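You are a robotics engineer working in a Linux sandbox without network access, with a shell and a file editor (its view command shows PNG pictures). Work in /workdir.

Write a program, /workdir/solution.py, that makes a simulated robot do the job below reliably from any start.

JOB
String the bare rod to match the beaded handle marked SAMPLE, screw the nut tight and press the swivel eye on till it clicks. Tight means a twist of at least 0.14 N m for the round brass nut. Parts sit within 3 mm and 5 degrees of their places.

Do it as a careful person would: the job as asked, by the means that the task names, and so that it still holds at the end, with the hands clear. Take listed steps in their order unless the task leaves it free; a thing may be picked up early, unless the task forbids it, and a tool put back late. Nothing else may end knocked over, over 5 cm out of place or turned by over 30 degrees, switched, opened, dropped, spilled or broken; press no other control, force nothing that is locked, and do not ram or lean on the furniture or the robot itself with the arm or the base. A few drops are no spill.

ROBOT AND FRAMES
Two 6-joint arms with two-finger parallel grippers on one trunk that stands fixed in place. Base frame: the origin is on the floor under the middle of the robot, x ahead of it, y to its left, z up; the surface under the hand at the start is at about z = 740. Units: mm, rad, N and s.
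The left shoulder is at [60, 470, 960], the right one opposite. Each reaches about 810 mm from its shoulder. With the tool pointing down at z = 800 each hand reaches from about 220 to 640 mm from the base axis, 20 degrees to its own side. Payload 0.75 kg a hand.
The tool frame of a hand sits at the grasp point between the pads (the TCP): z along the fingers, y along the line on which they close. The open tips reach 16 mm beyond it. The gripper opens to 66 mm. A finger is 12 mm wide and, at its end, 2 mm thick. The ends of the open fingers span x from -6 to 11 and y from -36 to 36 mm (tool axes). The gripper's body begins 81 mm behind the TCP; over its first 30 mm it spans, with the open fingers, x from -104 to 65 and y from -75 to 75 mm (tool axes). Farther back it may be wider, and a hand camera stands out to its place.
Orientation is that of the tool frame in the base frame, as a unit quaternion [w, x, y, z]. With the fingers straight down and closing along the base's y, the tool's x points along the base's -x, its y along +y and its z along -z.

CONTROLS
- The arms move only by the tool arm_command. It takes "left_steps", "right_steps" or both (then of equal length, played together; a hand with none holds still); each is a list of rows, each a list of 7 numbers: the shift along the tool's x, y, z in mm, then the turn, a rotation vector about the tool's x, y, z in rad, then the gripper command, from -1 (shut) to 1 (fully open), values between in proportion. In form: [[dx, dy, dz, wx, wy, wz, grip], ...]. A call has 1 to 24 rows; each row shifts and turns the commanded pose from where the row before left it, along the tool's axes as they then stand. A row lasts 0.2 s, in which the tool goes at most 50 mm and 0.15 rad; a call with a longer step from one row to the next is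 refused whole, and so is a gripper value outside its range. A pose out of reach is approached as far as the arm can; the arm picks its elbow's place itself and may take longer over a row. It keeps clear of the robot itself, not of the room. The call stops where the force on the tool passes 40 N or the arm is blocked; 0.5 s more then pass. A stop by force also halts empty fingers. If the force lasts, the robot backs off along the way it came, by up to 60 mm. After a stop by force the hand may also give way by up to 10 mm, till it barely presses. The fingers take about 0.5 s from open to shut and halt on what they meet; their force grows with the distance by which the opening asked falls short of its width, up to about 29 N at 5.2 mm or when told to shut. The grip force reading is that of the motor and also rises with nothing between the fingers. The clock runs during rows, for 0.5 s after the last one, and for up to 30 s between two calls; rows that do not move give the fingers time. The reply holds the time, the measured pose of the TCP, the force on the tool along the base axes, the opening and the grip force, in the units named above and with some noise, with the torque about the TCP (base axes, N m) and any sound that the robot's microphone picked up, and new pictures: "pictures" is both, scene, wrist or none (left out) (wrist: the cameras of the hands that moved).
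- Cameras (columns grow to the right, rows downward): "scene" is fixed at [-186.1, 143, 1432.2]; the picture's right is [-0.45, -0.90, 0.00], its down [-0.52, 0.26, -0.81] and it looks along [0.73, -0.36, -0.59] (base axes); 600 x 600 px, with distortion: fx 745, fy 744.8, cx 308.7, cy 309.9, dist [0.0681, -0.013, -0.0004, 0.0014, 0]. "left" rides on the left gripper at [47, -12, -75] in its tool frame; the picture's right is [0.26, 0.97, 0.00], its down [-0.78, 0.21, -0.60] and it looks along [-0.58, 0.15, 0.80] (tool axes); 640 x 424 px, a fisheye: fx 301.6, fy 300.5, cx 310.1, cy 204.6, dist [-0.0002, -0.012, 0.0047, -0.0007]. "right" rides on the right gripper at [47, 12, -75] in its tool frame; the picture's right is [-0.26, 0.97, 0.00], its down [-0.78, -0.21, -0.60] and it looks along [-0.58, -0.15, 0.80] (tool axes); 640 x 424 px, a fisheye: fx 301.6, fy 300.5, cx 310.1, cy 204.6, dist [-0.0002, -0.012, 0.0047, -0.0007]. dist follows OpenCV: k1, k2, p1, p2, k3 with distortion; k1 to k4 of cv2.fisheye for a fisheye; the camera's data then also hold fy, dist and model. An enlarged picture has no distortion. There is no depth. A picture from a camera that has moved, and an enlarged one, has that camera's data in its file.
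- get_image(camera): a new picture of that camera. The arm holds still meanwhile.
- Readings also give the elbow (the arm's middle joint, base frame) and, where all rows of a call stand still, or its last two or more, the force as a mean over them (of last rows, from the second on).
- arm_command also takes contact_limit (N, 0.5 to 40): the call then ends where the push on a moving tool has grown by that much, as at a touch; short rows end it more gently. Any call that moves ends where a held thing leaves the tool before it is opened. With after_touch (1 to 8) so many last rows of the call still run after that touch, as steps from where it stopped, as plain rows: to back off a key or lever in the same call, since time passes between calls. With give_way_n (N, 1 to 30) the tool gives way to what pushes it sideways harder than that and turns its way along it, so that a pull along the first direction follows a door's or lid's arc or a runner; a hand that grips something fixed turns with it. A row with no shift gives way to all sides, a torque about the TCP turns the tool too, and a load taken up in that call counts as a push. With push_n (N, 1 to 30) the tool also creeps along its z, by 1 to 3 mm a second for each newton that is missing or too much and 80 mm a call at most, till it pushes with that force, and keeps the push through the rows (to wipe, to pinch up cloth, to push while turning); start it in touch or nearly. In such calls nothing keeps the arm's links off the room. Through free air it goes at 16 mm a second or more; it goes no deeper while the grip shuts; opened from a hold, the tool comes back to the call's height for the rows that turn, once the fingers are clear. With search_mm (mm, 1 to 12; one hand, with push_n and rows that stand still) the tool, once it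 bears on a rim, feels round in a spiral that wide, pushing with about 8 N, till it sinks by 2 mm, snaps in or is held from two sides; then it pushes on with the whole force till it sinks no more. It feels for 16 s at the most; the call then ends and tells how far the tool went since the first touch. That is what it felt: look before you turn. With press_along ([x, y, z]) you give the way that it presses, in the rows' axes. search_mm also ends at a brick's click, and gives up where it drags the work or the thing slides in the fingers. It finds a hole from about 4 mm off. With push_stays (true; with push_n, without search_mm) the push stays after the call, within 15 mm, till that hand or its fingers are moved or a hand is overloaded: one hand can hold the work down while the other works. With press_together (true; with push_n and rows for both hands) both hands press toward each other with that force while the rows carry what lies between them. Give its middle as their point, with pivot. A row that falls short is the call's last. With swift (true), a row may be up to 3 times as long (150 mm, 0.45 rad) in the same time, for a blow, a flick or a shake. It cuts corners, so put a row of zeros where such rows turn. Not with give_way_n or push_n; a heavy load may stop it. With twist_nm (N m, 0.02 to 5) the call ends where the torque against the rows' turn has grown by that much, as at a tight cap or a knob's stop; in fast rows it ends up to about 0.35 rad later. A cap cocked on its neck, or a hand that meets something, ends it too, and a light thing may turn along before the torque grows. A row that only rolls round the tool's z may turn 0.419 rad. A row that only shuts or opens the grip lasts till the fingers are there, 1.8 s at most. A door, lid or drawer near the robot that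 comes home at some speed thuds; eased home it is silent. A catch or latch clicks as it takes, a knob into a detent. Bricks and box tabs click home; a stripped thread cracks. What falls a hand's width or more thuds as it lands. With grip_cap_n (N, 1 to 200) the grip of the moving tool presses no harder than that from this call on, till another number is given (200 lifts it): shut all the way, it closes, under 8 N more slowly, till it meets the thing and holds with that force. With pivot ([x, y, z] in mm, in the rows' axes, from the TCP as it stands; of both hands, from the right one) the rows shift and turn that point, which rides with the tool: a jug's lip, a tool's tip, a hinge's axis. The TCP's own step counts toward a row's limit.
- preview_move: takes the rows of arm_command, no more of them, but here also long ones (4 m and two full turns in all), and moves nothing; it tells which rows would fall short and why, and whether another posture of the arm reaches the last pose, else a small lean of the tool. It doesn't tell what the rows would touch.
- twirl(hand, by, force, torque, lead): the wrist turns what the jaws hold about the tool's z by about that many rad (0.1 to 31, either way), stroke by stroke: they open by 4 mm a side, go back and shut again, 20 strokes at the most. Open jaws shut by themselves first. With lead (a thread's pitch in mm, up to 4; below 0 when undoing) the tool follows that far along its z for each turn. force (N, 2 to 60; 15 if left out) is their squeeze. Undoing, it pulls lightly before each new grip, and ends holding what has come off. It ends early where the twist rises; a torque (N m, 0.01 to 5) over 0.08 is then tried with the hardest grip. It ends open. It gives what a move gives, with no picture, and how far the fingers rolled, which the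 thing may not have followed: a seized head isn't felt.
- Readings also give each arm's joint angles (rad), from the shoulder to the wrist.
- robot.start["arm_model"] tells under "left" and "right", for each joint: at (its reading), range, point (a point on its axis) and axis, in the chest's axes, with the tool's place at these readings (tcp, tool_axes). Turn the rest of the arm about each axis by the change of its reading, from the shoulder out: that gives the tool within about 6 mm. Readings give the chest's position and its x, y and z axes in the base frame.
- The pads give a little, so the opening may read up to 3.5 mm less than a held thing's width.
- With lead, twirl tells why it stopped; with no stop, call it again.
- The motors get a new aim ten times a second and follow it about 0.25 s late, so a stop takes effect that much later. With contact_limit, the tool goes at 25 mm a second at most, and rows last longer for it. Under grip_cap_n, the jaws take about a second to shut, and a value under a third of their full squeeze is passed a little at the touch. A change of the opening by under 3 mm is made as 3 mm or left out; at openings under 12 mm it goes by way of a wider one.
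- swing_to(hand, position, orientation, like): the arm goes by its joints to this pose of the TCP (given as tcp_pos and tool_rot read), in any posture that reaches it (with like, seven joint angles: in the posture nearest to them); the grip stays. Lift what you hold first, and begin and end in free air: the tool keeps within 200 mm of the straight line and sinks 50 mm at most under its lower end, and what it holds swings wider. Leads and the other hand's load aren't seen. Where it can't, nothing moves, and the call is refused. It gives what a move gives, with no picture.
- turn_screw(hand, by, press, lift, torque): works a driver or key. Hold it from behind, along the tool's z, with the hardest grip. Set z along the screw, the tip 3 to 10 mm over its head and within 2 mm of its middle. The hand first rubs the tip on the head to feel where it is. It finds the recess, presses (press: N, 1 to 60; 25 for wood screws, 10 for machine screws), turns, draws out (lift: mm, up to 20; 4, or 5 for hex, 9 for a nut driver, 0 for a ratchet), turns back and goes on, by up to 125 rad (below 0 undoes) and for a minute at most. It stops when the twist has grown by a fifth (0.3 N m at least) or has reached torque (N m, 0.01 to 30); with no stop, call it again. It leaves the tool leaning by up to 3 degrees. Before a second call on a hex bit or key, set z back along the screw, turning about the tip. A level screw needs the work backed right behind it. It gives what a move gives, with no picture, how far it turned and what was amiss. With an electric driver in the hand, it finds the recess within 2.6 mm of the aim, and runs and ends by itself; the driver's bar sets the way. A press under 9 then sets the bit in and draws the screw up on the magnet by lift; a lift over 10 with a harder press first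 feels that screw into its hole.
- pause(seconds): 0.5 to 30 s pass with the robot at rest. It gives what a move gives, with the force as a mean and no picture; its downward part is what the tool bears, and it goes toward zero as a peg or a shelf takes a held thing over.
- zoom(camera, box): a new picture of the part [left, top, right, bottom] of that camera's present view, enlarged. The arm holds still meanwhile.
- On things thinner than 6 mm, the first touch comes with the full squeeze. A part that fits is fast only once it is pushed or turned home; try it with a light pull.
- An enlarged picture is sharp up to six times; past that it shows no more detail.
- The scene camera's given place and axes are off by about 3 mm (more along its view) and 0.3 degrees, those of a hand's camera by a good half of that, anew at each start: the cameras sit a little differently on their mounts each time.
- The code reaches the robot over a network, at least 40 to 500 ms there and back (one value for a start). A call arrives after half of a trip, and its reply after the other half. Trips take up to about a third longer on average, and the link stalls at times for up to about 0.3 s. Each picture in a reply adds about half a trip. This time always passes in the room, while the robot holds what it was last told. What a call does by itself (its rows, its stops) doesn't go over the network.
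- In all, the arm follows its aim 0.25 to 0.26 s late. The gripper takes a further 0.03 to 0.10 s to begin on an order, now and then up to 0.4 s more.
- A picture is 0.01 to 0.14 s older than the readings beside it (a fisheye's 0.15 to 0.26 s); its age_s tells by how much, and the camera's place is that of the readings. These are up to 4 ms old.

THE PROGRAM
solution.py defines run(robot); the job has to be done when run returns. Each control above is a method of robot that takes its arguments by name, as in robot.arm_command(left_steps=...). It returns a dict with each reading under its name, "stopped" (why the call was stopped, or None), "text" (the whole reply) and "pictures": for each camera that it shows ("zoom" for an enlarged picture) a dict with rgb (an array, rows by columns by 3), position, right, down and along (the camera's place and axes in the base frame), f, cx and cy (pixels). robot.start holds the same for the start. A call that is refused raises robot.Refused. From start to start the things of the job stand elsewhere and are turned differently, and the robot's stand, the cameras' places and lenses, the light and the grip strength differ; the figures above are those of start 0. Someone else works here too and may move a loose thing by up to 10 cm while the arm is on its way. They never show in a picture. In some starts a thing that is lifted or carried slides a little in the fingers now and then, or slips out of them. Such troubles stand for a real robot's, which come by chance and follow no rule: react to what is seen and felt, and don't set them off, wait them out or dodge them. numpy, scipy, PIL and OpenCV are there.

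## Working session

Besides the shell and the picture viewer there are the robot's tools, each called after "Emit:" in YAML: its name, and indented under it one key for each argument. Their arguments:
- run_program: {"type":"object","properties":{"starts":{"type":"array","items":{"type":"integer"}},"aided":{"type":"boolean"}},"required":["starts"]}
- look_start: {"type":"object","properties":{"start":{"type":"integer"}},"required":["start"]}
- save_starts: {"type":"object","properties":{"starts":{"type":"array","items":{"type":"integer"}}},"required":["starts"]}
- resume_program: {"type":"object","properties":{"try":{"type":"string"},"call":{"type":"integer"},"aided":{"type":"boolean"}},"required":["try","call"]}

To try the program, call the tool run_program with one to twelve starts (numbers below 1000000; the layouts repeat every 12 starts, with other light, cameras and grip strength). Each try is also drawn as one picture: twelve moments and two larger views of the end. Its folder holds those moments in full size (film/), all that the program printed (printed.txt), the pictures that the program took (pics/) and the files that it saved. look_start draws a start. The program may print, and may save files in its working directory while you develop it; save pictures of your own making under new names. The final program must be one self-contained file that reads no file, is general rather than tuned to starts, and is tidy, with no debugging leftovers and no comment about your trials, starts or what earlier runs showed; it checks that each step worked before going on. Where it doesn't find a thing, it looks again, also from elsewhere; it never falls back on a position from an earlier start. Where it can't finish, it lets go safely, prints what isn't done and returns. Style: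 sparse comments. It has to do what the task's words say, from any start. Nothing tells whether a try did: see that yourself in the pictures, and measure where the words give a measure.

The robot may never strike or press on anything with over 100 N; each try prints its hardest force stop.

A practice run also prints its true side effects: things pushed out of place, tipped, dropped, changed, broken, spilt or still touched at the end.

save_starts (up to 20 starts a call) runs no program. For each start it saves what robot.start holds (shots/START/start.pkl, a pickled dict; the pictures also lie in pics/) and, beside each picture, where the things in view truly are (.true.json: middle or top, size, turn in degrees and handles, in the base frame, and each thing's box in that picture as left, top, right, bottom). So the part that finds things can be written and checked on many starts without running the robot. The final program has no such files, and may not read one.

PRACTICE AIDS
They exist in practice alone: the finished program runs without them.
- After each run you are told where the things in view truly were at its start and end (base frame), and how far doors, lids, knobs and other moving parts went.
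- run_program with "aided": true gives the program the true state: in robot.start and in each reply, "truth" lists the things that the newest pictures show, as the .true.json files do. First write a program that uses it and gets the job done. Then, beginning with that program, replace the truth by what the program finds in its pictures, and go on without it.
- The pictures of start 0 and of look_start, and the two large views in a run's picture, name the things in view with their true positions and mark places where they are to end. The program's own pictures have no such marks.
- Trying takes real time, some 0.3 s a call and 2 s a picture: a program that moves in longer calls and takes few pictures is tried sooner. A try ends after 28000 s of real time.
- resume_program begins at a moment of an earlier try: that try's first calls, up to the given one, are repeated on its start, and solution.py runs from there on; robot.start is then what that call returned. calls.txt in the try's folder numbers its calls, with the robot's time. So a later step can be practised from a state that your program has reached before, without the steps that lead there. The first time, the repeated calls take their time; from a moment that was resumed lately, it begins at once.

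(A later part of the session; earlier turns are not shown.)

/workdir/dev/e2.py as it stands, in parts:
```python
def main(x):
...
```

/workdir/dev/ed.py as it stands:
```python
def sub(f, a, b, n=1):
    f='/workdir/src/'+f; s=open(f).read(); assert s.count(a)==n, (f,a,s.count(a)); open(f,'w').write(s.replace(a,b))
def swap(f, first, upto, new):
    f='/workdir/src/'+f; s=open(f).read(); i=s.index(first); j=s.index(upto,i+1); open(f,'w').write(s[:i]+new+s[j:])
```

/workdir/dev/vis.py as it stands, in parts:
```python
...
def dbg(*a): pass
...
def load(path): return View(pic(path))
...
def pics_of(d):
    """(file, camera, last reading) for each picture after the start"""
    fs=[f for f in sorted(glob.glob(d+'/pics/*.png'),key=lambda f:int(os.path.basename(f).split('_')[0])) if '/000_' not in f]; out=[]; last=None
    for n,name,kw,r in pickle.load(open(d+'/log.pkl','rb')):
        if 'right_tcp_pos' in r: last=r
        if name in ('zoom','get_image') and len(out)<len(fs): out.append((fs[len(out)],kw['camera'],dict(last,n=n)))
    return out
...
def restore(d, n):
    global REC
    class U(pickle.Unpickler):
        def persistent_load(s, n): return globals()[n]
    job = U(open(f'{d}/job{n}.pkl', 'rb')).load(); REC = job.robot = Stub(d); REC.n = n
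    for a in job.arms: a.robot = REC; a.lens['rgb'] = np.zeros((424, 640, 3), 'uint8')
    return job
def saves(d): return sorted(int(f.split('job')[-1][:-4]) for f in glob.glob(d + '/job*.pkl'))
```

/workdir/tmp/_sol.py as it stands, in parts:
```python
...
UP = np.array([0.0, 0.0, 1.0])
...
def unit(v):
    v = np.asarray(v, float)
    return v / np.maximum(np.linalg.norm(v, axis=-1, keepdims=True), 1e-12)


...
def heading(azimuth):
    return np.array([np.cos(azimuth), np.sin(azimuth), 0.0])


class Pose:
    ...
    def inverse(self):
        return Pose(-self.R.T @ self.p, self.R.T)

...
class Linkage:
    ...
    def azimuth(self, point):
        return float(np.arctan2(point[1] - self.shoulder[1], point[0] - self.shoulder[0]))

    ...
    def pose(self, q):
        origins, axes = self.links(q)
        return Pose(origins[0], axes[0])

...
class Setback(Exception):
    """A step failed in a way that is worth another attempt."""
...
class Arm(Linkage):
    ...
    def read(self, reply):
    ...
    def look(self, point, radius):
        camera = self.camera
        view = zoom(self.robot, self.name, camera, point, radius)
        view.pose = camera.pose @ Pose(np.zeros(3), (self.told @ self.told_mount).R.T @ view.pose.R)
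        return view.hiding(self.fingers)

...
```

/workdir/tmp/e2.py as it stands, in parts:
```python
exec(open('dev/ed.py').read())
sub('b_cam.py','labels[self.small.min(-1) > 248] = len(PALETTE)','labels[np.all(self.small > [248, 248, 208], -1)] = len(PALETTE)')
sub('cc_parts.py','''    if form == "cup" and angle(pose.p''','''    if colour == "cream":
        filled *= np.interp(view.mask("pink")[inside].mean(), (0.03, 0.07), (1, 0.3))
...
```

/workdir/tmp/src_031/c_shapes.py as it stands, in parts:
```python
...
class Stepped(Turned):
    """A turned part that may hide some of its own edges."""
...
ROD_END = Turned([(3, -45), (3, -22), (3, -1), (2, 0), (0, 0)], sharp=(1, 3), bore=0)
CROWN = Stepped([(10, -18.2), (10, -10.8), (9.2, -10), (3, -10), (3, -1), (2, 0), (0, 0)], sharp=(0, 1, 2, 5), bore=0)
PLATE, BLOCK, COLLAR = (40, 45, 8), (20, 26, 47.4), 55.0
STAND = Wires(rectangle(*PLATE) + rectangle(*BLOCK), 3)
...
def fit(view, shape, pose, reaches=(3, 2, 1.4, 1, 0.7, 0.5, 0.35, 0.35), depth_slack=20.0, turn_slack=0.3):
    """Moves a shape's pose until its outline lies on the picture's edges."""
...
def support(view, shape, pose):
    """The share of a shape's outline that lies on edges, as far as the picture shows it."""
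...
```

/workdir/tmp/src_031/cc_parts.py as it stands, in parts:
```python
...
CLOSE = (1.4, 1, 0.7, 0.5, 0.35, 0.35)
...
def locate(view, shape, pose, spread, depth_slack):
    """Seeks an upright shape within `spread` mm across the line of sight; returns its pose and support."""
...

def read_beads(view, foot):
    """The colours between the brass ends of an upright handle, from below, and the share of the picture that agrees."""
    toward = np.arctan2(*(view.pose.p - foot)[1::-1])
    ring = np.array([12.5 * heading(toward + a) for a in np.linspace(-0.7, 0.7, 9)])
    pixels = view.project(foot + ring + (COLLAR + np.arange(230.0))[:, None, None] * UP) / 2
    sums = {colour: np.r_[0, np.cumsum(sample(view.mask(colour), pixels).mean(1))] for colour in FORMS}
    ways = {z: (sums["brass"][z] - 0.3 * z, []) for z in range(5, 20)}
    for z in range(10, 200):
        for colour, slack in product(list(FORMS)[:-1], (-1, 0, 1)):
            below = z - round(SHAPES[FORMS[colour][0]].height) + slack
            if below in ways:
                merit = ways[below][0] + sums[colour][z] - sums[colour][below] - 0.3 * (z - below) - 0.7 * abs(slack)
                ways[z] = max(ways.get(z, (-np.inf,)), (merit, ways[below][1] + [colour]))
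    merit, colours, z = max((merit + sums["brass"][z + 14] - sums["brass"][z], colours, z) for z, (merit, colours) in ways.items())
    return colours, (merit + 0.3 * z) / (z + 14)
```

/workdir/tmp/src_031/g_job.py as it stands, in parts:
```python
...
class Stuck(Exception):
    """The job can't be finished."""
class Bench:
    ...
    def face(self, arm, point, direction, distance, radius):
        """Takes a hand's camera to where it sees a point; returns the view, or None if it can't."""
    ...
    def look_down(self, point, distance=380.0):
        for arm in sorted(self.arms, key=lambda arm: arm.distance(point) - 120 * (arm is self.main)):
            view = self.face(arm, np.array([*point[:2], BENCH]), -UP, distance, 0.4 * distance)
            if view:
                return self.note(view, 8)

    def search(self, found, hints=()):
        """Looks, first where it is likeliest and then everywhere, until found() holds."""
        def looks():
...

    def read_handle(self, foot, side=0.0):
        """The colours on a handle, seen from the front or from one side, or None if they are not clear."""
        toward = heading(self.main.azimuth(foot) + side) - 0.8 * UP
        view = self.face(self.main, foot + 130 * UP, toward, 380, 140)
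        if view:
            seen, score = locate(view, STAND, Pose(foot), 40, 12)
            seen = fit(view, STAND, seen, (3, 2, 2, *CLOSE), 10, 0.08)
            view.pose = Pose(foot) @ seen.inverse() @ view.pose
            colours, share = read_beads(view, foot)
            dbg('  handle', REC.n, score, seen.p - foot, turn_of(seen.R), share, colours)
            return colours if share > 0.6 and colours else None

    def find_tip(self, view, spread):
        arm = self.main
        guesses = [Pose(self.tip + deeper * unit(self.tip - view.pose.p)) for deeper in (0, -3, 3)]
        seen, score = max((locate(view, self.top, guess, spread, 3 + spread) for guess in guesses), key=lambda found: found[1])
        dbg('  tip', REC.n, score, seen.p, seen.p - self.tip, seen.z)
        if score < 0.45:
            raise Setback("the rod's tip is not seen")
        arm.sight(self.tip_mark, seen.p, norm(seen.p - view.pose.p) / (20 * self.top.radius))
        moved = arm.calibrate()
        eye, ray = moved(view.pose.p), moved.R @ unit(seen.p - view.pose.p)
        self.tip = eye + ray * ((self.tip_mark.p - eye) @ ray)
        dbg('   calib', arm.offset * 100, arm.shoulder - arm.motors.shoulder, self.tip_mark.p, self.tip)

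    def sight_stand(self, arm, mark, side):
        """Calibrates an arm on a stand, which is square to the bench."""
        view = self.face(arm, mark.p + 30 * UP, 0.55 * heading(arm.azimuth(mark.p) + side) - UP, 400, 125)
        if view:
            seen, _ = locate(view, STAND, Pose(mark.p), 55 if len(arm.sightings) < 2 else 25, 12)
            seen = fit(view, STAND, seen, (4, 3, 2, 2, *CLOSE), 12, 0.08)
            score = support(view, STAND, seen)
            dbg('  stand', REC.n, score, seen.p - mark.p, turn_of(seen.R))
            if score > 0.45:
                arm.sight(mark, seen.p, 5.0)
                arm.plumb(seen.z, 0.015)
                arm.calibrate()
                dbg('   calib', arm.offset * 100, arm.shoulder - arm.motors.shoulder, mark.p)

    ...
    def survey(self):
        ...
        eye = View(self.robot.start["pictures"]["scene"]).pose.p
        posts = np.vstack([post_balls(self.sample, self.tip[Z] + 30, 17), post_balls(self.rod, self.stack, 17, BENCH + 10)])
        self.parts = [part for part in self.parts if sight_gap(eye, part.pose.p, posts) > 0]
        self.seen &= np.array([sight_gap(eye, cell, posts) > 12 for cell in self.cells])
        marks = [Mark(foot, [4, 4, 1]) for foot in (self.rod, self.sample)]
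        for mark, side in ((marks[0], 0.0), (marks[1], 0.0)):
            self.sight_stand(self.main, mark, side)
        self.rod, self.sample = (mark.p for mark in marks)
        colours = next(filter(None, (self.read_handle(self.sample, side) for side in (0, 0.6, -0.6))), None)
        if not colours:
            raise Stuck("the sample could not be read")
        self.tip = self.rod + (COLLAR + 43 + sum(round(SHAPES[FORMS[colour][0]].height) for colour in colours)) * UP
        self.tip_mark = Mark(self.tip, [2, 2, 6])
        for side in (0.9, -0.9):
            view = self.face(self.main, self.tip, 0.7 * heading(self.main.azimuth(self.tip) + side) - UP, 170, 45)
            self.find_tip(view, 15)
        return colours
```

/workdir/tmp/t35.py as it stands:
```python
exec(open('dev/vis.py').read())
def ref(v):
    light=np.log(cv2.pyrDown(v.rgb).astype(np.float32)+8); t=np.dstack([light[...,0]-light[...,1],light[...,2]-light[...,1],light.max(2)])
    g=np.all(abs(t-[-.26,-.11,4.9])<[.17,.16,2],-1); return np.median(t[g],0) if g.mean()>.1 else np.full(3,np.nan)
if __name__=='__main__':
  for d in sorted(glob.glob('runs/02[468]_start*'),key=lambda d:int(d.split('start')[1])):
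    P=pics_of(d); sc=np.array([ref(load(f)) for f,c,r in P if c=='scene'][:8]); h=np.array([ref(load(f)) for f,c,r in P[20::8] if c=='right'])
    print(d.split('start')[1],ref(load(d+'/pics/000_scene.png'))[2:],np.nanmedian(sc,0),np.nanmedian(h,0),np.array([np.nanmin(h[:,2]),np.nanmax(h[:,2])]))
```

```bash
cd /workdir && cat src/b_cam.py tmp/t45.py dev/rec.py st.py
```

```text
# ---------------------------------------------------------------- pictures

BENCH_TONE = np.float32([-0.26, -0.11, 4.9])
PALETTE = [(name, tone) for name, tones in {
    "bench": [(0, 0, 0), (0, 0, -0.55), (0.07, -0.04, -0.15), (-0.1, 0.02, 0)],
    "board": [(0.18, 0.16, 0.3), (0.18, 0.15, -0.1)],
    "wood": [(0.41, -0.13, 0.35), (0.43, -0.22, -0.25)],
    "brass": [(0.42, -0.46, 0.5), (0.41, -0.5, 0), (0.25, -0.62, -0.4), (0.25, -0.33, 0.7), (0.3, -0.5, -0.9)],
    "yellow": [(0.44, -1.0, 0.5), (0.43, -0.82, 0.3)],
    "brown": [(0.64, -0.33, 0.1), (0.6, -0.15, 0.2), (0.5, -0.27, -0.75), (0.62, -0.32, -0.3)],
    "red": [(1.3, 0, 0.3), (1.15, -0.05, -0.2), (0.85, -0.04, -0.6), (0.98, 0.12, 0.5)],
    "black": [(0.25, 0.16, -0.9), (0.05, 0, -1.3), (0.25, 0.16, -0.5), (0.25, 0.12, -2.0)],
    "cream": [(0.28, 0.04, 0.6), (0.21, -0.04, -0.25), (0.25, 0, 0.1), (0.26, 0.11, 0.75)],
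    "teal": [(-0.65, 0.13, 0.2), (-0.65, 0.08, -0.6), (-0.4, 0.14, 0.25)],
    "pink": [(0.65, 0.28, 0.55), (0.65, 0.28, -0.15), (0.44, 0.22, 0.72)],
}.items() for tone in tones]


class View:
    """A picture with its camera model."""

    def __init__(self, picture, pose=None):
        self.rgb = np.ascontiguousarray(picture["rgb"], np.uint8)
        self.size = np.array(self.rgb.shape[1::-1])
        u, _, v = np.linalg.svd(np.column_stack([picture[k] for k in ("right", "down", "along")]))
        self.pose = pose or Pose(picture["position"], u @ v)
        self.f = np.array([picture["f"], picture.get("fy", picture["f"])])
        self.c = np.array([picture["cx"], picture["cy"]]) - 0.5
        self.fisheye = picture.get("model") == "fisheye"
        self.k = np.array(picture.get("dist", np.zeros(5)), float)
        self.layers = {}
        self.hidden = np.zeros(self.rgb.shape[:2], np.uint8)

    def project(self, points):
        c = (np.asarray(points, float) - self.pose.p) @ self.pose.R
        k = self.k
        if self.fisheye:
            r = np.maximum(np.hypot(c[..., 0], c[..., 1]), 1e-9)
            t = np.minimum(np.arctan2(r, c[..., 2]), 1.7)
            t2 = t * t
            xy = c[..., :2] * (t * (1 + t2 * (k[0] + t2 * (k[1] + t2 * (k[2] + t2 * k[3])))) / r)[..., None]
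        else:
            xy = c[..., :2] / np.maximum(c[..., 2:], 1.0)
            if k.any():
                x, y = xy[..., 0], xy[..., 1]
                r2 = np.minimum(x * x + y * y, 1.0)
                s = 1 + r2 * (k[0] + r2 * (k[1] + r2 * k[4]))
                xy = np.stack([x * s + 2 * k[2] * x * y + k[3] * (r2 + 2 * x * x),
                               y * s + 2 * k[3] * x * y + k[2] * (r2 + 2 * y * y)], -1)
        return xy * self.f + self.c

    def rays(self, pixels):
        xy = (np.asarray(pixels, float) - self.c) / self.f
        flat = xy.reshape(-1, 1, 2)
        if self.fisheye:
            flat = cv2.fisheye.undistortPoints(flat, np.eye(3), self.k)
        elif self.k.any():
            flat = cv2.undistortPoints(flat, np.eye(3), self.k)
        xy = flat.reshape(xy.shape)
        return unit(np.concatenate([xy, np.ones_like(xy[..., :1])], -1)) @ self.pose.R.T

    def on_level(self, pixels, z):
        d = self.rays(pixels)
        return self.pose.p + d * (z - self.pose.p[2]) / np.minimum(d[..., 2:], -1e-3)

    def shows(self, pixels, margin=2):
        inside = np.all((pixels >= margin) & (pixels <= self.size - 1 - margin), -1)
        return inside & (sample(self.hidden, pixels) == 0)

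    def paint(self, mask, points):
        """Fills a mask with the picture of the convex body that the points span."""
        points = points[(points - self.pose.p) @ self.pose.z > 5]
        if len(points) > 2:
            pixels = self.project(points) * mask.shape[1] / self.size[0]
            cv2.fillConvexPoly(mask, cv2.convexHull(np.round(pixels).astype(np.int32)), 1)
        return mask

    def hiding(self, bodies):
        """Leaves what these convex bodies cover out of account."""
        for body in bodies:
            self.paint(self.hidden, body)
        return self

    def scale(self, point):
        """Pixels per millimetre at a point."""
        across = swing(UP, point - self.pose.p)[:, :2].T
        return float(np.sqrt(abs(np.linalg.det(self.project(point + across) - self.project(point))))) + 1e-6

    @cached_property
    def pyramid(self):
        r, g, b = np.moveaxis(np.sqrt(self.rgb.astype(np.float32) + 6) * 20, -1, 0)
        layers = [np.dstack([(r + g + b) / 3, r - g, (r + g) / 2 - b])]
        for _ in range(3):
            layers.append(cv2.pyrDown(layers[-1]))
        return layers

    def slopes(self, pixels, blur):
        """Colour gradients along x and y, as step heights at the given blur."""
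        level = max(0, int(round(2 * np.log2(blur))))
        octave = min(max(level - 1, 0) // 2, 3)
        if level not in self.layers:
            sigma = 0.9 * 2 ** (level / 2 - octave)
            soft = cv2.GaussianBlur(self.pyramid[octave], (0, 0), sigma)
            self.layers[level] = [cv2.Sobel(soft, -1, dx, 1 - dx, scale=np.hypot(sigma, 0.8) * 2.5 / 8) for dx in (1, 0)]
        return [sample(layer, pixels / 2 ** octave) for layer in self.layers[level]]

    @cached_property
    def small(self):
        return cv2.pyrDown(self.rgb)

    @cached_property
    def labels(self):
        """At half size, each pixel's nearest palette entry; one more than the last stands for white-out."""
        tones = tones_of(np.log(self.small + np.float32(8)))
        green = np.all(abs(tones - BENCH_TONE) < [0.15, 0.12, 0.7], -1)
        known = np.array([tone for _, tone in PALETTE]) + (np.median(tones[green], 0) if green.mean() > 0.03 else BENCH_TONE)
        light, excess = known[:, [0, 2, 1]] * [1, 0, 1], np.arange(0, 0.9, 0.06)[:, None]
        clipped = tones_of(np.minimum(light - light.max(1, keepdims=True) + excess[..., None], 0))
        clipped[..., 2] = known[:, 2] - excess
        labels, burnt = nearest(tones, known), self.small.max(-1) > 250
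        labels[burnt] = nearest(tones[burnt], clipped.reshape(-1, 3)) % len(PALETTE)
        labels[np.all(self.small > [248, 248, 208], -1)] = len(PALETTE)
        return labels

    def mask(self, *colours):
        names = [name for name, _ in PALETTE] + ["white"]
        return np.isin(names, colours).astype(np.uint8)[self.labels] * (1 - self.hidden[::2, ::2])


def tones_of(light):
    """Red over green, blue over green and brightness, from the logarithms of red, green and blue."""
    return np.stack([light[..., 0] - light[..., 1], light[..., 2] - light[..., 1], light.max(-1)], -1)


def nearest(tones, known):
    known, weight = np.float32(known), np.float32([1, 1, 0.1])
    return (known ** 2 @ weight - 2 * tones @ (known * weight).T).argmin(-1)


def sample(image, pixels):
    pixels = np.asarray(pixels, np.float32)
    grid = pixels if pixels.ndim == 3 else pixels.reshape(1, -1, 2)
    out = cv2.remap(image, grid, None, cv2.INTER_LINEAR, borderMode=cv2.BORDER_REPLICATE)
    return out.reshape(pixels.shape[:-1] + image.shape[2:])


def track(before, after, zoomed, point, size):
    """Finds the patch about a point in a later, zoomed view; returns how well it matches and its shift (mm)."""
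    half, pixel = np.round(np.multiply(size, before.scale(point) / 2)).astype(int), before.project(point)
    patch = cv2.getRectSubPix(before.rgb, (2 * half + 1).tolist(), pixel.tolist())
    matches = cv2.matchTemplate(cv2.resize(after.rgb, None, fx=zoomed, fy=zoomed), patch, cv2.TM_CCOEFF_NORMED)
    _, best, _, corner = cv2.minMaxLoc(matches)
    return best, (corner + half - pixel) / before.scale(point)


exec(open('tmp/t37.py').read().split("for n in map")[0])
def handle_view(d):
    l=[l for l in open(d+'/trace.txt') if l.startswith('  handle')][-1]; n=int(l.split()[1])
    job=restore(d,saves(d)[0]); foot=job.sample; v=load({r['n']:f for f,c,r in pics_of(d)}[n])
    seen, score = locate(v, STAND, Pose(foot), 60, 25); seen = fit(v, STAND, seen, (4,3, 2, 2, *CLOSE), 20, 0.1)
    v.pose = Pose(foot) @ seen.inverse() @ v.pose
    return v,foot,support(v,STAND,Pose(foot))
if __name__=='__main__':
    ims=[];ls=[]
    for d in sys.argv[1:]:
        v,foot,s=handle_view('runs/'+d); print(s,read_beads(v,foot))
        ims.append(overlay(v,[(STAND,Pose(foot))],640)[:,170:470]); ims.append(cv2.resize(sum(v.mask(c)[...,None]*np.uint8(k) for c,k in col.items()),(640,640),interpolation=0)[:,170:470])
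    mosaic(ims,len(ims))


import pickle as _pickle, time as _time, traceback as _tb
np.set_printoptions(precision=2, suppress=True, linewidth=200)
_LOG = open('trace.txt', 'w')
def dbg(*a):
    print(*[round(float(v), 2) if isinstance(v, (float, np.floating)) else v for v in a], file=_LOG, flush=True)
class Rec:
    def __init__(s, robot):
        s._r = robot; s.start = robot.start; s.Refused = robot.Refused; s.n = 0; s.truth = robot.start.get('truth')
        s.log = [(0, 'start', {}, s._strip(robot.start))]; s.t = 0
    def _strip(s, r):
        d = {k: v for k, v in r.items() if k != 'pictures'}
        d['pictures'] = {c: {k: v for k, v in p.items() if k != 'rgb'} for c, p in (r.get('pictures') or {}).items()}
        return d
    def __getattr__(s, name):
        def call(**kw):
            s.n += 1
            try: r = getattr(s._r, name)(**kw)
            except s.Refused as e:
                dbg('  #', s.n, name, 'REFUSED', e); raise
            s.log.append((s.n, name, kw, s._strip(r))); s.t = r.get('t', s.t)
            if r.get('truth'): s.truth = r['truth']
            extra = [l for l in r['text'].split('\n') if not l.startswith(('left_', 'right_', 't:', 'chest', 'stops so far')) and 'times; it has' not in l and l != 'taken' and 'joints allow' not in l]
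            if extra: dbg('  #', s.n, name, *extra)
            return r
        return call
def save(job):
    r = job.robot; keep = [(a.robot, a.lens) for a in job.arms]; job.robot = None
    for a in job.arms: a.robot = None; a.lens = dict(a.lens, rgb=np.zeros((1, 1, 3), 'uint8'))
    class P(_pickle.Pickler):
        def persistent_id(s, o): return o.__name__ if isinstance(o, type) and globals().get(o.__name__) is o and o.__module__ == Pose.__module__ else None
    with open(f'job{REC.n}.pkl', 'wb') as f: P(f).dump(job)
    job.robot = r
    for a, k in zip(job.arms, keep): a.robot, a.lens = k
def restore(path, robot):
    class U(_pickle.Unpickler):
        def persistent_load(s, n): return globals()[n]
    job = U(open(path, 'rb')).load(); job.robot = robot
    for a in job.arms: a.robot = robot; a.lens['rgb'] = np.zeros((424, 640, 3), 'uint8')
    return job
_run = run
def run(robot):
    global REC
    REC = Rec(robot); t = _time.time()
    try: _run(REC)
    except Exception:
        dbg(_tb.format_exc()); raise
    finally:
        dbg('real', _time.time() - t, 'cpu', _time.process_time()); _pickle.dump(REC.log, open('log.pkl', 'wb'))
"""usage: st.py RUN: short report per try"""
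import sys,glob,re
for d in sorted(glob.glob(f'/workdir/runs/{int(sys.argv[1]):03d}_start*'),key=lambda d:int(d.split('start')[-1])):
    t=open(d+'/trace.txt').read(); s=int(d.split('start')[-1])
    print('==',s,f'(L{s%12})',t.strip().split('\n')[-1],'| strokes',t.count('  stroke'),'puts',t.count('  put '),'pull',re.findall(r'  pull \d+ (.*)',t),'heard',sorted(set(re.findall(r'heard: ([a-z ]+)',t))),open(d+'/printed.txt').read().strip()[:200])
    for l in t.split('\n'):
        if l.startswith(('SETBACK','Traceback')) or 'REFUSED' in l: print('   ',l[:150])
```

```bash
cd /workdir && diff -rq src tmp/src_031; cat tmp/t37.py | head -30; cat dev/vis.py | head -60; grep -h "  handle" runs/03[01]_start*/trace.txt runs/028_start*/trace.txt | cut -c1-90
```

```text
"""tone samples of true parts in real overexposed views"""
exec(open('tmp/t35.py').read().split("if __name__")[0])
P={r['n']:f for f,c,r in pics_of('runs/028_start20')}; ims=[]
col={'bench':(0,90,0),'board':(90,110,160),'wood':(200,160,110),'brass':(200,160,0),'yellow':(255,255,0),'brown':(120,60,0),'red':(255,0,0),'black':(0,0,0),'cream':(255,255,255),'teal':(0,200,200),'pink':(255,130,200),'white':(150,255,150)}
for n in map(int,sys.argv[1:]):
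    v=load(P[n]); lab=sum(v.mask(c)[...,None]*np.uint8(k) for c,k in col.items())
    ims+= [cv2.resize(v.rgb,(400,400),interpolation=cv2.INTER_AREA),cv2.resize(lab,(400,400),interpolation=0)]
mosaic(ims[0::2]+ims[1::2],len(ims)//2)
import sys, json, glob, pickle, os
import numpy as np, cv2
from PIL import Image
np.set_printoptions(precision=2, suppress=True, linewidth=200)
_src = ''.join(open(f).read() for f in sorted(glob.glob('/workdir/src/*.py')))
open('/workdir/tmp/_sol.py', 'w').write(_src)
exec(compile(_src, '/workdir/tmp/_sol.py', 'exec'))
def dbg(*a): pass
def pic(path):
    path = path[:-4] if path.endswith('.png') else path
    d = json.load(open(path + '.json')); d['rgb'] = np.asarray(Image.open(path + '.png').convert('RGB')); return d
def load(path): return View(pic(path))
def overlay(view, items, size=None, crop=None):
    im = view.rgb.copy(); k = 2
    im = cv2.resize(im, None, fx=k, fy=k, interpolation=cv2.INTER_CUBIC)
    for shape, pose in items:
        _, px, _, outer = drawn(view, shape, pose)
        for p, o in zip((px + 0.5) * k - 0.5, outer):
            if np.abs(p).max() < 5000: cv2.circle(im, (int(p[0] * 16), int(p[1] * 16)), 40, (255, 0, 255) if o else (0, 255, 255), -1, cv2.LINE_AA, 4)
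    if crop:
        c = view.project(items[0][1].p) * k; r = crop * view.scale(items[0][1].p) * k
        im = cv2.getRectSubPix(im, (int(2 * r), int(2 * r)), tuple(float(x) for x in c))
    if size: im = cv2.resize(im, (size, int(size * im.shape[0] / im.shape[1])), interpolation=cv2.INTER_AREA)
    return im
def label(im, text):
    im = np.ascontiguousarray(im)
    for i, t in enumerate(text.split('\n')):
        cv2.putText(im, t, (3, 13 + 14 * i), 0, 0.42, (0, 0, 0), 3, cv2.LINE_AA); cv2.putText(im, t, (3, 13 + 14 * i), 0, 0.42, (255, 255, 0), 1, cv2.LINE_AA)
    return im
def mosaic(ims, cols, out='/workdir/tmp/a.png'):
    h = max(i.shape[0] for i in ims); w = max(i.shape[1] for i in ims)
    W = np.zeros((h * -(-len(ims) // cols), w * cols, 3), np.uint8)
    for k, i in enumerate(ims): W[k // cols * h:k // cols * h + i.shape[0], k % cols * w:k % cols * w + i.shape[1]] = i
    Image.fromarray(W).save(out)
KINDS={'brass end cup':('cup','brass'),'brown bead':('bead','brown'),'black bead':('bead','black'),'yellow bead':('bead','yellow'),'long red bead':('long','red'),'cream spacer':('spacer','cream'),'teal spacer':('spacer','teal'),'pink spacer':('spacer','pink'),'round brass nut':('nut','brass'),'swivel eye':('eye','brass')}
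def truth_of(d):
    T={}
    for n,name,kw,r in pickle.load(open(d+'/log.pkl','rb')):
        for t in r.get('truth') or []:
            if not any(k[0]==t['name'] and norm(np.array(k[1])-t['centre'])<5 for k in T): T[t['name'],tuple(t['centre'])]=t
    return list(T.values())
def pics_of(d):
    """(file, camera, last reading) for each picture after the start"""
    fs=[f for f in sorted(glob.glob(d+'/pics/*.png'),key=lambda f:int(os.path.basename(f).split('_')[0])) if '/000_' not in f]; out=[]; last=None
    for n,name,kw,r in pickle.load(open(d+'/log.pkl','rb')):
        if 'right_tcp_pos' in r: last=r
        if name in ('zoom','get_image') and len(out)<len(fs): out.append((fs[len(out)],kw['camera'],dict(last,n=n)))
    return out
class Stub:
    def __init__(s, d):
        s.d = d; s.pics = {r['n']: f for f, c, r in pics_of(d)}; s.n = 0; s.t = 0
        s.start = dict(pickle.load(open(d + '/log.pkl', 'rb'))[0][3])
        s.start['pictures'] = {c: dict(p, rgb=np.zeros((600, 600, 3) if c == 'scene' else (424, 640, 3), 'uint8')) for c, p in s.start['pictures'].items()}
    def zoom(s, camera, box): return {'pictures': {'zoom': pic(s.pics[s.n])}}
def restore(d, n):
    global REC
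    class U(pickle.Unpickler):
        def persistent_load(s, n): return globals()[n]
    job = U(open(f'{d}/job{n}.pkl', 'rb')).load(); REC = job.robot = Stub(d); REC.n = n
    for a in job.arms: a.robot = REC; a.lens['rgb'] = np.zeros((424, 640, 3), 'uint8')
  handle 30 0.77 [-1.46 -0.42  2.42] [ 0.01 -0.01 -0.  ] 0.84 ['brown', 'cream', 'black', 
  handle 31 0.78 [ 0.68 -1.29 -0.35] [-0.01 -0.    0.01] 0.83 ['brown', 'cream', 'black', 
  handle 35 0.67 [ 4.1  -5.09 -3.85] [-0.02  0.    0.05] 0.8 ['brown', 'cream', 'black', '
  handle 28 0.79 [-0.02 -1.4   1.43] [-0.01 -0.01  0.01] 0.86 ['brown', 'cream', 'black', 
  handle 33 0.78 [-0.18 -0.76 -0.12] [0.   0.   0.01] 0.83 ['brown', 'cream', 'black', 'te
  handle 34 0.75 [-1.38 -3.06  1.39] [ 0.03 -0.01 -0.03] 0.84 ['brown', 'cream', 'black', 
  handle 31 0.79 [ 0.65 -3.05 -2.27] [-0.02  0.    0.01] 0.86 ['brown', 'cream', 'black', 
  handle 34 0.77 [ 1.53 -4.53 -0.25] [-0.02 -0.01  0.03] 0.86 ['brown', 'cream', 'black', 
  handle 30 0.78 [-1.66 -0.63  4.42] [-0.02 -0.02  0.01] 0.81 ['brown', 'cream', 'black', 
  handle 34 0.75 [-2.16 -0.79  3.15] [ 0.01 -0.01  0.01] 0.83 ['brown', 'cream', 'black', 
  handle 32 0.79 [-3.46 -0.18  3.81] [ 0.01 -0.01 -0.01] 0.85 ['brown', 'cream', 'black', 
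  handle 28 0.28 [ 2.89 -7.38 -3.33] [-0.03  0.    0.05] 0.82 ['brown', 'cream', 'black', 
  handle 34 0.75 [-1.76 -1.85  1.14] [ 0.03 -0.01 -0.03] 0.84 ['brown', 'cream', 'black', 
  handle 35 0.79 [ 0.03 -2.03  1.59] [-0.   -0.01 -0.01] 0.84 ['brown', 'cream', 'black', 
  handle 32 0.77 [ 2.76 -5.09 -1.47] [-0.02 -0.    0.04] 0.82 ['brown', 'cream', 'black', 
  handle 34 0.7 [ 1.2  -0.79 -0.75] [-0.01 -0.    0.01] 0.8 ['brown', 'cream', 'black', 't
  handle 34 0.76 [-1.97  4.11  4.41] [ 0.01 -0.01 -0.01] 0.83 ['brown', 'cream', 'black', 
  handle 35 0.72 [ 2.03 -4.77 -4.07] [-0.02  0.01  0.04] 0.84 ['brown', 'cream', 'black', 
  handle 34 0.78 [-0.35 -2.94 -2.13] [-0.01  0.    0.01] 0.82 ['brown', 'cream', 'black', 
  handle 28 0.8 [ 2.63 -4.76 -2.  ] [-0.02  0.    0.04] 0.84 ['brown', 'cream', 'black', '
  handle 33 0.61 [-3.41  2.32  1.77] [ 0.   -0.06 -0.02] 0.65 ['yellow', 'brown', 'cream',
  handle 35 0.77 [-0.54 -3.21  2.59] [-0.01 -0.01  0.  ] 0.85 ['brown', 'cream', 'black', 
  handle 34 0.74 [-0.57  0.94 -0.19] [ 0.  0. -0.] 0.84 ['brown', 'cream', 'black', 'teal'
  handle 28 0.79 [ 0.22 -1.99 -0.69] [-0.   -0.    0.02] 0.86 ['brown', 'cream', 'black', 
  handle 28 0.78 [ 1.71 -2.34  1.59] [-0.02 -0.01  0.03] 0.83 ['brown', 'cream', 'black', 
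  handle 33 0.78 [-0.97  2.1   2.91] [ 0.01 -0.   -0.01] 0.85 ['brown', 'cream', 'black', 
  handle 30 0.75 [-1.63 -1.39  1.98] [ 0.   -0.01 -0.  ] 0.84 ['brown', 'cream', 'black', 
  handle 31 0.77 [-0.16 -1.79 -0.72] [-0.01 -0.    0.01] 0.84 ['brown', 'cream', 'black', 
  handle 30 0.76 [ 0.33 -3.26  1.13] [-0.01 -0.01  0.01] 0.86 ['brown', 'cream', 'black', 
  handle 33 0.78 [ 0.95 -2.8   1.18] [-0.03 -0.01  0.04] 0.84 ['brown', 'cream', 'black', 
  handle 35 0.78 [-1.79  0.48  1.96] [-0.   -0.01 -0.  ] 0.83 ['brown', 'cream', 'black', 
  handle 35 0.79 [0.62 0.15 1.4 ] [-0.01 -0.    0.02] 0.85 ['brown', 'cream', 'black', 'te
  handle 35 0.67 [ 4.16 -5.88 -3.72] [-0.02  0.    0.05] 0.81 ['brown', 'cream', 'black', 
  handle 29 0.72 [1.12 4.85 3.31] [-0.02 -0.03  0.02] 0.86 ['brown', 'cream', 'black', 'te
  handle 33 0.75 [-0.18 -0.55 -1.86] [-0.  0. -0.] 0.83 ['brown', 'cream', 'black', 'teal'
  handle 28 0.77 [ 0.18 -0.68  0.48] [-0.   -0.01  0.01] 0.84 ['brown', 'cream', 'black', 
```

```bash
cd /workdir && cat src/e_arm.py
```

```text
# ---------------------------------------------------------------- arms

class Setback(Exception):
    """A step failed in a way that is worth another attempt."""


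class Mark:
    """A fixed point that a hand camera has seen, with what was known of it beforehand."""

    def __init__(self, point, doubt):
        self.prior, self.doubt = np.array(point, float), np.ones(3) * doubt
        self.p = self.prior.copy()


def between(a, b, share):
    return Pose(a.p + share * (b.p - a.p), a.R @ turn(share * turn_of(a.R.T @ b.R)))


def zoom(robot, camera, view, point, radius):
    """An enlarged picture of the ball about a point."""
    rim = view.project(point + circle(radius, 0, 12)[0] @ swing(UP, point - view.pose.p).T)
    half = float(np.clip(np.ptp(rim, axis=0).max() / 2, 45, view.size.min() / 2 - 1))
    middle = np.clip((rim.min(0) + rim.max(0)) / 2, half, view.size - half)
    box = [int(v) for v in (*(middle - half), *(middle + half))]
    return View(robot.zoom(camera=camera, box=box)["pictures"]["zoom"])


class Arm(Linkage):
    """An arm with its true geometry as learnt from its camera; `motors` is the geometry of readings and commands."""

    def __init__(self, robot, name):
        build = robot.start["arm_model"][name], np.array(robot.start["chest position"])
        super().__init__(*build)
        self.motors = Linkage(*build)
        self.robot, self.name = robot, name
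        self.offset = np.zeros(6)
        self.sightings, self.plumbs, self.heard = [], [], []
        # Friction: how far (rad) the aim has to lead each joint when it moves backward and forward.
        self.drag = np.array([[-1, -30, -10, -3, -6, -3], [3, -2, -2, 3, 3, 3]]) * 1e-3
        self.forward = np.zeros(6, int)
        self.read(robot.start)
        self.aim, self.aim_known = self.reading, False
        self.jaws = 66.0
        self.load = None
        self.lens = robot.start["pictures"][name]
        self.told_mount = self.mount = self.told.inverse() @ View(self.lens).pose
        self.mount_score = 0.0
        self.find_camera(View(self.lens, self.mount))

    def read(self, reply):
        w, x, y, z = reply[self.name + "_tool_rot"]
        self.told = Pose(reply[self.name + "_tcp_pos"], Rotation.from_quat([x, y, z, w]).as_matrix())
        q = np.array(reply[self.name + "_joint angles"])[self.index] * self.sign + self.zero
        pose, weight = self.motors.pose(q), np.repeat([0.01, 1.0], 3)
        J = self.motors.jacobian(q, pose.p) * weight[:, None]
        miss = np.concatenate([self.told.p - pose.p, turn_of(self.told.R @ pose.R.T)]) * weight
        self.reading = q + np.linalg.solve(J.T @ J + np.eye(6), J.T @ miss)
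        self.force, self.moment = np.array(reply[self.name + "_wrist_force"]), np.array(reply[self.name + "_moment"])
        self.opening = reply[self.name + "_opening"]
        self.heard += [line for line in reply.get("text", "").splitlines() if line.startswith("heard")]
        return reply

    @property
    def q(self):
        return self.reading + self.offset

    @property
    def tool(self):
        return self.pose(self.q)

    @property
    def borne(self):
        """Whether the hand rests on something."""
        return self.force[Z] > 11

    def boxes(self, q, opening):
        """Middles, axes and half sizes of the boxes around the arm."""
        table = body_boxes(opening, np.sign(self.mount.p[Y]))
        origins, axes = self.links(q)
        link, low, high = table[:, 0].astype(int), table[:, 1::2], table[:, 2::2]
        axes = np.stack(axes, -3)[..., link, :, :]
        return np.stack(origins, -2)[..., link, :] + (axes @ ((low + high) / 2)[..., None])[..., 0], axes, (high - low) / 2

    def gaps(self, postures, opening, balls):
        """For each posture and box, the distance to the nearest ball (x, y, z, radius) and the height of its lowest corner."""
        middles, axes, halves = self.boxes(np.array(postures), opening)
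        lowest = middles[..., Z] - (abs(axes[..., Z, :]) * halves).sum(-1)
        gaps = np.full(lowest.shape, 60.0)
        for k in range(len(postures)):
            near = balls[balls[:, Z] + balls[:, 3] > lowest[k].min() - 40]
            if len(near):
                outside = np.maximum(abs((near[:, :3] - middles[k][:, None]) @ axes[k]) - halves[:, None], 0)
                gaps[k] = (np.sqrt((outside ** 2).sum(-1)) - near[:, 3]).min(1)
        return gaps, lowest

    # -- moving

    def lead(self, q):
        return self.drag[self.forward, range(6)] * self.load_share(q)

    def load_share(self, q):
        return np.array([1, max(self.distance(self.pose(q).p), 250) / 500, 1, 1, 1, 1])

    def send(self, aims, **options):
        """Leads the motors' aim through these postures, a row or more for each."""
        poses, ends = [self.motors.pose(self.aim)], [self.aim]
        for aim in aims:
            step = poses[-1].inverse() @ self.motors.pose(aim)
            count = int(max(norm(step.p) / 45, norm(turn_of(step.R)) / 0.135)) + 1
            ends += list(np.linspace(ends[-1], aim, count + 1)[1:])
            poses += [self.motors.pose(q) for q in ends[-count:]]
        steps = [a.inverse() @ b for a, b in zip(poses, poses[1:])]
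        rows = [[float(v) for v in (*s.p, *turn_of(s.R), self.jaws / 33 - 1)] for s in steps]
        for first in range(0, len(rows), 24):
            reply = self.read(self.robot.arm_command(**{self.name + "_steps": rows[first:first + 24]}, **options))
            self.aim = ends[min(first + 24, len(rows))]
            if reply["stopped"] or "out of reach" in reply["text"]:
                self.aim, self.aim_known = self.reading, False
                raise Setback(f"the {self.name} arm was stopped: {reply['stopped'] or 'out of reach'}")
            if self.load and self.opening < 4:
                raise Setback(f"the {self.load} has slipped out")

    def take_aim(self):
        """Rows are relative, so after a stop the aim is set anew, where the arm stands."""
        if not self.aim_known:
            self.aim = self.reading + self.drag.mean(0) * self.load_share(self.q)
            pose, like = self.motors.pose(self.aim), np.zeros(7)
            like[self.index] = (self.aim - self.zero) * self.sign
            x, y, z, w = Rotation.from_matrix(pose.R).as_quat().tolist()
            self.read(self.robot.swing_to(hand=self.name, position=pose.p.tolist(), orientation=[w, x, y, z], like=like.tolist()))
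            self.aim_known = True

    def follow(self, postures, rest=1, learn=0.5, **options):
        aims, last = [], self.q
        for q in postures:
            moves = abs(q - last) > 0.002
            self.forward, last = np.where(moves, q > last, self.forward), np.where(moves, q, last)
            aims.append(q - self.offset + self.lead(q))
        self.send(aims + aims[-1:] * rest, **options)
        if not self.borne:
            self.drag[self.forward, range(6)] += learn * np.clip(postures[-1] - self.q, -0.012, 0.012) / self.load_share(self.q)

    def line(self, pose, pace=10.0, **options):
        """Moves the tool straight, by `pace` mm a row."""
        start = self.tool
        count = int(max(norm(pose.p - start.p), 150 * norm(turn_of(start.R.T @ pose.R))) / pace) + 1
        postures = [self.joints(between(start, pose, (i + 1) / count)) for i in range(count)]
        if self.ease(postures).min() < -0.04:
            raise Setback(f"the {self.name} arm can't go there")
        self.follow(postures, **options)

    def settle(self, pose, point=ENDS, across=0.8, along=1.0, pace=5.0, tries=5):
        """Moves until a point of the tool is where this pose puts it, within tolerances in plan and in height."""
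        for _ in range(tries):
            self.line(pose, pace)
            miss = self.tool(point) - pose(point)
            dbg('   settle', miss, self.force)
            if norm(miss[:2]) < across and abs(miss[Z]) < along or self.borne and miss[Z] > 0:
                break
        return miss

    def set_jaws(self, opening, force=200):
        self.jaws = min(opening, 66.0)
        self.send([self.aim], grip_cap_n=force)

    def let_go(self):
        self.load = None
        self.set_jaws(max(self.opening, 15) + 16)

    def holds(self, shape):
        return -4.5 < self.opening - 2 * shape.radius < 1.5

    def roll(self, to, pace=0.4, **options):
        """Rolls the wrist alone; returns why it was stopped, if it was."""
        by = to - self.aim[5]
        count = int(abs(by) / pace) + 1
        rows = [[0, 0, 0, 0, 0, step, self.jaws / 33 - 1] for step in [float(by / count)] * count + [0]]
        stopped = self.read(self.robot.arm_command(**{self.name + "_steps": rows}, **options))["stopped"]
        self.aim, self.aim_known = (self.reading, False) if stopped else (np.r_[self.aim[:5], to], self.aim_known)
        return stopped

    # -- seeing

    @property
    def camera(self):
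        return View(self.lens, self.tool @ self.mount)

    @property
    def fingers(self):
        return [self.tool((FINGER + [0, self.opening / 2, 0]) * [1, side, 1]) for side in (1, -1)]

    @property
    def burden(self):
        return [(self.tool @ self.load.pose)(1.04 * body) for body in self.load.shape.bodies]

    def look(self, point, radius):
        camera = self.camera
        view = zoom(self.robot, self.name, camera, point, radius)
        view.pose = camera.pose @ Pose(np.zeros(3), (self.told @ self.told_mount).R.T @ view.pose.R)
        return view.hiding(self.fingers)

    def find_camera(self, view):
        """Learns where the camera sits from the fingertips in a view whose pose is given in the tool's frame."""
        edges = finger_edges(self.opening)
        seen = fit(view, edges, Pose(np.zeros(3)), (6, 5, 4, 3, 2, 1.5, 1, 0.7, 0.5), turn_slack=0.002)
        score = support(view, edges, seen)
        dbg('camera', self.name, view.pose.p - seen.p - self.told_mount.p, score)
        if score > max(self.mount_score - 0.1, 0.5):
            self.mount, self.mount_score = Pose(view.pose.p - seen.p, self.mount.R), score

    def sight(self, mark, point, depth_doubt):
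        """Notes that the camera now sees a mark at this point."""
        local = self.tool.inverse()(point)
        along = unit(local - self.mount.p)
        across = 0.4 + norm(local - self.mount.p) / 300
        weight = (np.eye(3) - np.outer(along, along)) / across + np.outer(along, along) / np.hypot(across, depth_doubt)
        self.sightings = self.sightings[-70:] + [(mark, self.reading, local, weight)]

    def plumb(self, direction, doubt):
        """Notes that something upright now seems to stand in this direction."""
        self.plumbs = self.plumbs[-50:] + [(self.reading, self.tool.R.T @ direction, doubt)]

    def calibrate(self):
        """Fits the joints' offsets and the shoulder's place to all notes; returns how that moves what was just seen."""
        before = self.tool
        marks = list(dict.fromkeys(sighting[0] for sighting in self.sightings))
        firm = np.concatenate([[0.02, 0.015, 0.015, 0.05, 0.05, 0.05, 6, 6, 6]] + [m.doubt for m in marks]) ** -2.0
        for _ in range(6):
            gone = np.concatenate([self.offset, self.shoulder - self.motors.shoulder] + [m.p - m.prior for m in marks])
            held = firm / np.maximum(1, gone ** 2 * firm / 9)
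            H, g = np.diag(held), held * gone
            terms = []
            for mark, reading, local, weight in self.sightings:
                tool, first = self.pose(reading + self.offset), 9 + 3 * marks.index(mark)
                J = np.hstack([self.jacobian(reading + self.offset, tool(local))[:3], np.eye(3), -np.eye(3)])
                terms.append(([*range(9), *range(first, first + 3)], weight @ tool.R.T @ J, weight @ tool.R.T @ (tool(local) - mark.p)))
            for reading, local, doubt in self.plumbs:
                seen = self.pose(reading + self.offset).R @ local
                J = np.cross(self.jacobian(reading + self.offset, self.shoulder)[3:].T, seen).T
                terms.append((list(range(6)), J[:2] / doubt, seen[:2] / doubt))
            for index, J, miss in terms:
                trust = 1 / (1 + miss @ miss / 9) ** 0.75
                H[np.ix_(index, index)] += trust * J.T @ J
                g[index] += trust * J.T @ miss
            step = -np.linalg.solve(H, g)
            self.offset, self.shoulder = self.offset + step[:6], self.shoulder + step[6:9]
            for mark, shift in zip(marks, step[9:].reshape(-1, 3)):
                mark.p = mark.p + shift
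            if abs(step[:6]).max() < 1e-3:
                break
        return self.tool @ before.inverse()
```

```bash
cd /workdir && cat > tmp/e50.py <<'EOF'
exec(open('dev/ed.py').read())
sub('c_shapes.py','CROWN = Stepped([(10, -18.2), (10, -10.8), (9.2, -10), (3, -10), (3, -1), (2, 0), (0, 0)], sharp=(0, 1, 2, 5), bore=0)',
 'CROWN = Stepped([(9.2, -19.5), (10, -18.7), (10, -11.3), (9.2, -10.5), (3, -10.5), (3, -1), (2, 0), (0, 0)], sharp=(1, 2, 3), bore=0)')
sub('g_job.py','for deeper in (0, -3, 3)]','for deeper in (0, -3, 3, -6, 6)]')
sub('cc_parts.py','def read_beads(view, foot):','''def find_stand(view, foot, spread):
    """The pose and support of the stand that a hand's camera sees near a place."""
    rough = [locate(view, STAND, Pose(foot + deeper * unit(foot - view.pose.p)), spread, 16)[0] for deeper in (0, -15, 15)]
    poses = [fit(view, STAND, pose, (4, 3, 2, 2, *CLOSE), 16, 0.08) for pose in rough]
    return max(((pose, support(view, STAND, pose)) for pose in poses), key=lambda seen: seen[1])


def read_beads(view, foot):''')
sub('cc_parts.py','''    ways = {z: (sums["brass"][z] - 0.3 * z, []) for z in range(5, 20)}
''','''    ends = sums["brass"] + sums["yellow"]
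    ways = {z: (ends[z] - 0.3 * z, []) for z in range(6, 23)}
''')
sub('cc_parts.py','merit + sums["brass"][z + 14] - sums["brass"][z], colours, z)','merit + ends[z + 14] - ends[z], colours, z)')
swap('g_job.py','    def read_handle(self','    def find_tip(','''    def read_sample(self):
        """The colours on the sample: those on which two views agree, or else those of the clearest view."""
        foot, readings = self.sample, [(0.0, None)]
        for side in (0, 0.5, -0.5, 0.25, -0.25):
            view = self.face(self.main, foot + 130 * UP, heading(self.main.azimuth(foot) + side) - 0.8 * UP, 380, 140)
            if view:
                view.pose = Pose(foot) @ find_stand(view, foot, 40)[0].inverse() @ view.pose
                colours, share = read_beads(view, foot)
                dbg('  handle', REC.n, support(view, STAND, Pose(foot)), share, colours)
                if share > 0.6 and colours:
                    if any(colours == other for _, other in readings):
                        return colours
                    readings.append((share, colours))
        if max(readings)[0] < 0.75:
            raise Stuck("the sample could not be read")
        return max(readings)[1]

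''')
sub('g_job.py','''            seen, _ = locate(view, STAND, Pose(mark.p), 55 if len(arm.sightings) < 2 else 25, 12)
            seen = fit(view, STAND, seen, (4, 3, 2, 2, *CLOSE), 12, 0.08)
            score = support(view, STAND, seen)
''','''            seen, score = find_stand(view, mark.p, 55 if len(arm.sightings) < 2 else 25)
''')
sub('g_job.py','''        colours = next(filter(None, (self.read_handle(self.sample, side) for side in (0, 0.6, -0.6))), None)
        if not colours:
            raise Stuck("the sample could not be read")
''','''        colours = self.read_sample()
''')
sub('g_job.py','''            self.find_tip(view, 15)
''','''            if view:
                self.find_tip(view, 15)
        if abs((self.tip - self.tip_mark.prior)[Z]) > 6:
            raise Setback("what was read from the sample does not fit the rod's length")
''')
EOF
python3 tmp/e50.py
cat > tmp/t50.py <<'EOF'
exec(open('dev/vis.py').read())
from multiprocessing import Pool
def one(d):
    l=[l for l in open(d+'/trace.txt') if l.startswith('  handle')][-1]; n=int(l.split()[1])
    job=restore(d,saves(d)[0]); foot=job.sample; v=load({r['n']:f for f,c,r in pics_of(d)}[n])
    r=[r for f,c,r in pics_of(d) if r['n']==n][0]
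    job.main.read(r); REC.n=n; v=job.main.look(foot,100)
    seen,s=find_stand(v,foot,40); v.pose=Pose(foot)@seen.inverse()@v.pose
    c,sh=read_beads(v,foot)
    tips=[l for l in open(d+'/trace.txt') if l.startswith('  tip')][:2]
    return d[5:],round(s,2),round(sh,2),c==['brown','cream','black','teal','red','teal','black','cream','brown'],(job.tip[2]-job.rod[2]-232).round(1)
with Pool(8) as p:
    for r in p.map(one,sorted(glob.glob('runs/028_*')+glob.glob('runs/03[01]_*'))): print(*r,end=' | ')
EOF
nproc; time python3 tmp/t50.py 2>&1 | tail -20
```

```text
2
028_start12 0.79 0.89 True 0.1 | 028_start13 0.78 0.9 True -1.2 | 028_start14 0.75 0.9 True 0.1 | 028_start15 0.78 0.9 True 1.9 | 028_start16 0.76 0.9 True 0.6 | 028_start17 0.79 0.9 True 0.6 | 028_start18 0.78 0.89 True 0.9 | 028_start19 0.79 0.9 True 0.0 | 028_start20 0.71 0.85 True -2.0 | 028_start21 0.78 0.9 True -1.4 | 028_start22 0.76 0.89 True 2.2 | 028_start23 0.77 0.89 True -2.6 | 030_start14 0.77 0.9 True -0.2 | 030_start15 0.78 0.9 True 1.9 | 030_start20 0.7 0.85 True -1.4 | 030_start24 0.79 0.9 True -0.6 | 030_start25 0.78 0.9 True -0.4 | 030_start26 0.76 0.9 True -1.3 | 030_start27 0.79 0.9 True 3.0 | 030_start28 0.77 0.9 True -0.1 | 030_start29 0.79 0.87 True -0.0 | 030_start38 0.75 0.89 True 0.2 | 030_start42 0.79 0.91 True -1.7 | 030_start43 0.8 0.89 True -0.2 | 031_start26 0.76 0.9 True -1.4 | 031_start30 0.79 0.9 True 0.1 | 031_start31 0.79 0.89 True -0.2 | 031_start32 0.7 0.87 True 0.2 | 031_start33 0.76 0.88 True 0.5 | 031_start34 0.76 0.9 True 1.3 | 031_start35 0.78 0.88 True -2.8 | 031_start36 0.81 0.9 True 0.2 | 031_start37 0.79 0.91 True 0.2 | 031_start40 0.77 0.9 True 0.1 | 031_start46 0.75 0.9 True 1.7 | 031_start47 0.79 0.9 True -2.7 | 
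real	0m6.525s
user	0m11.560s
sys	0m0.932s
```

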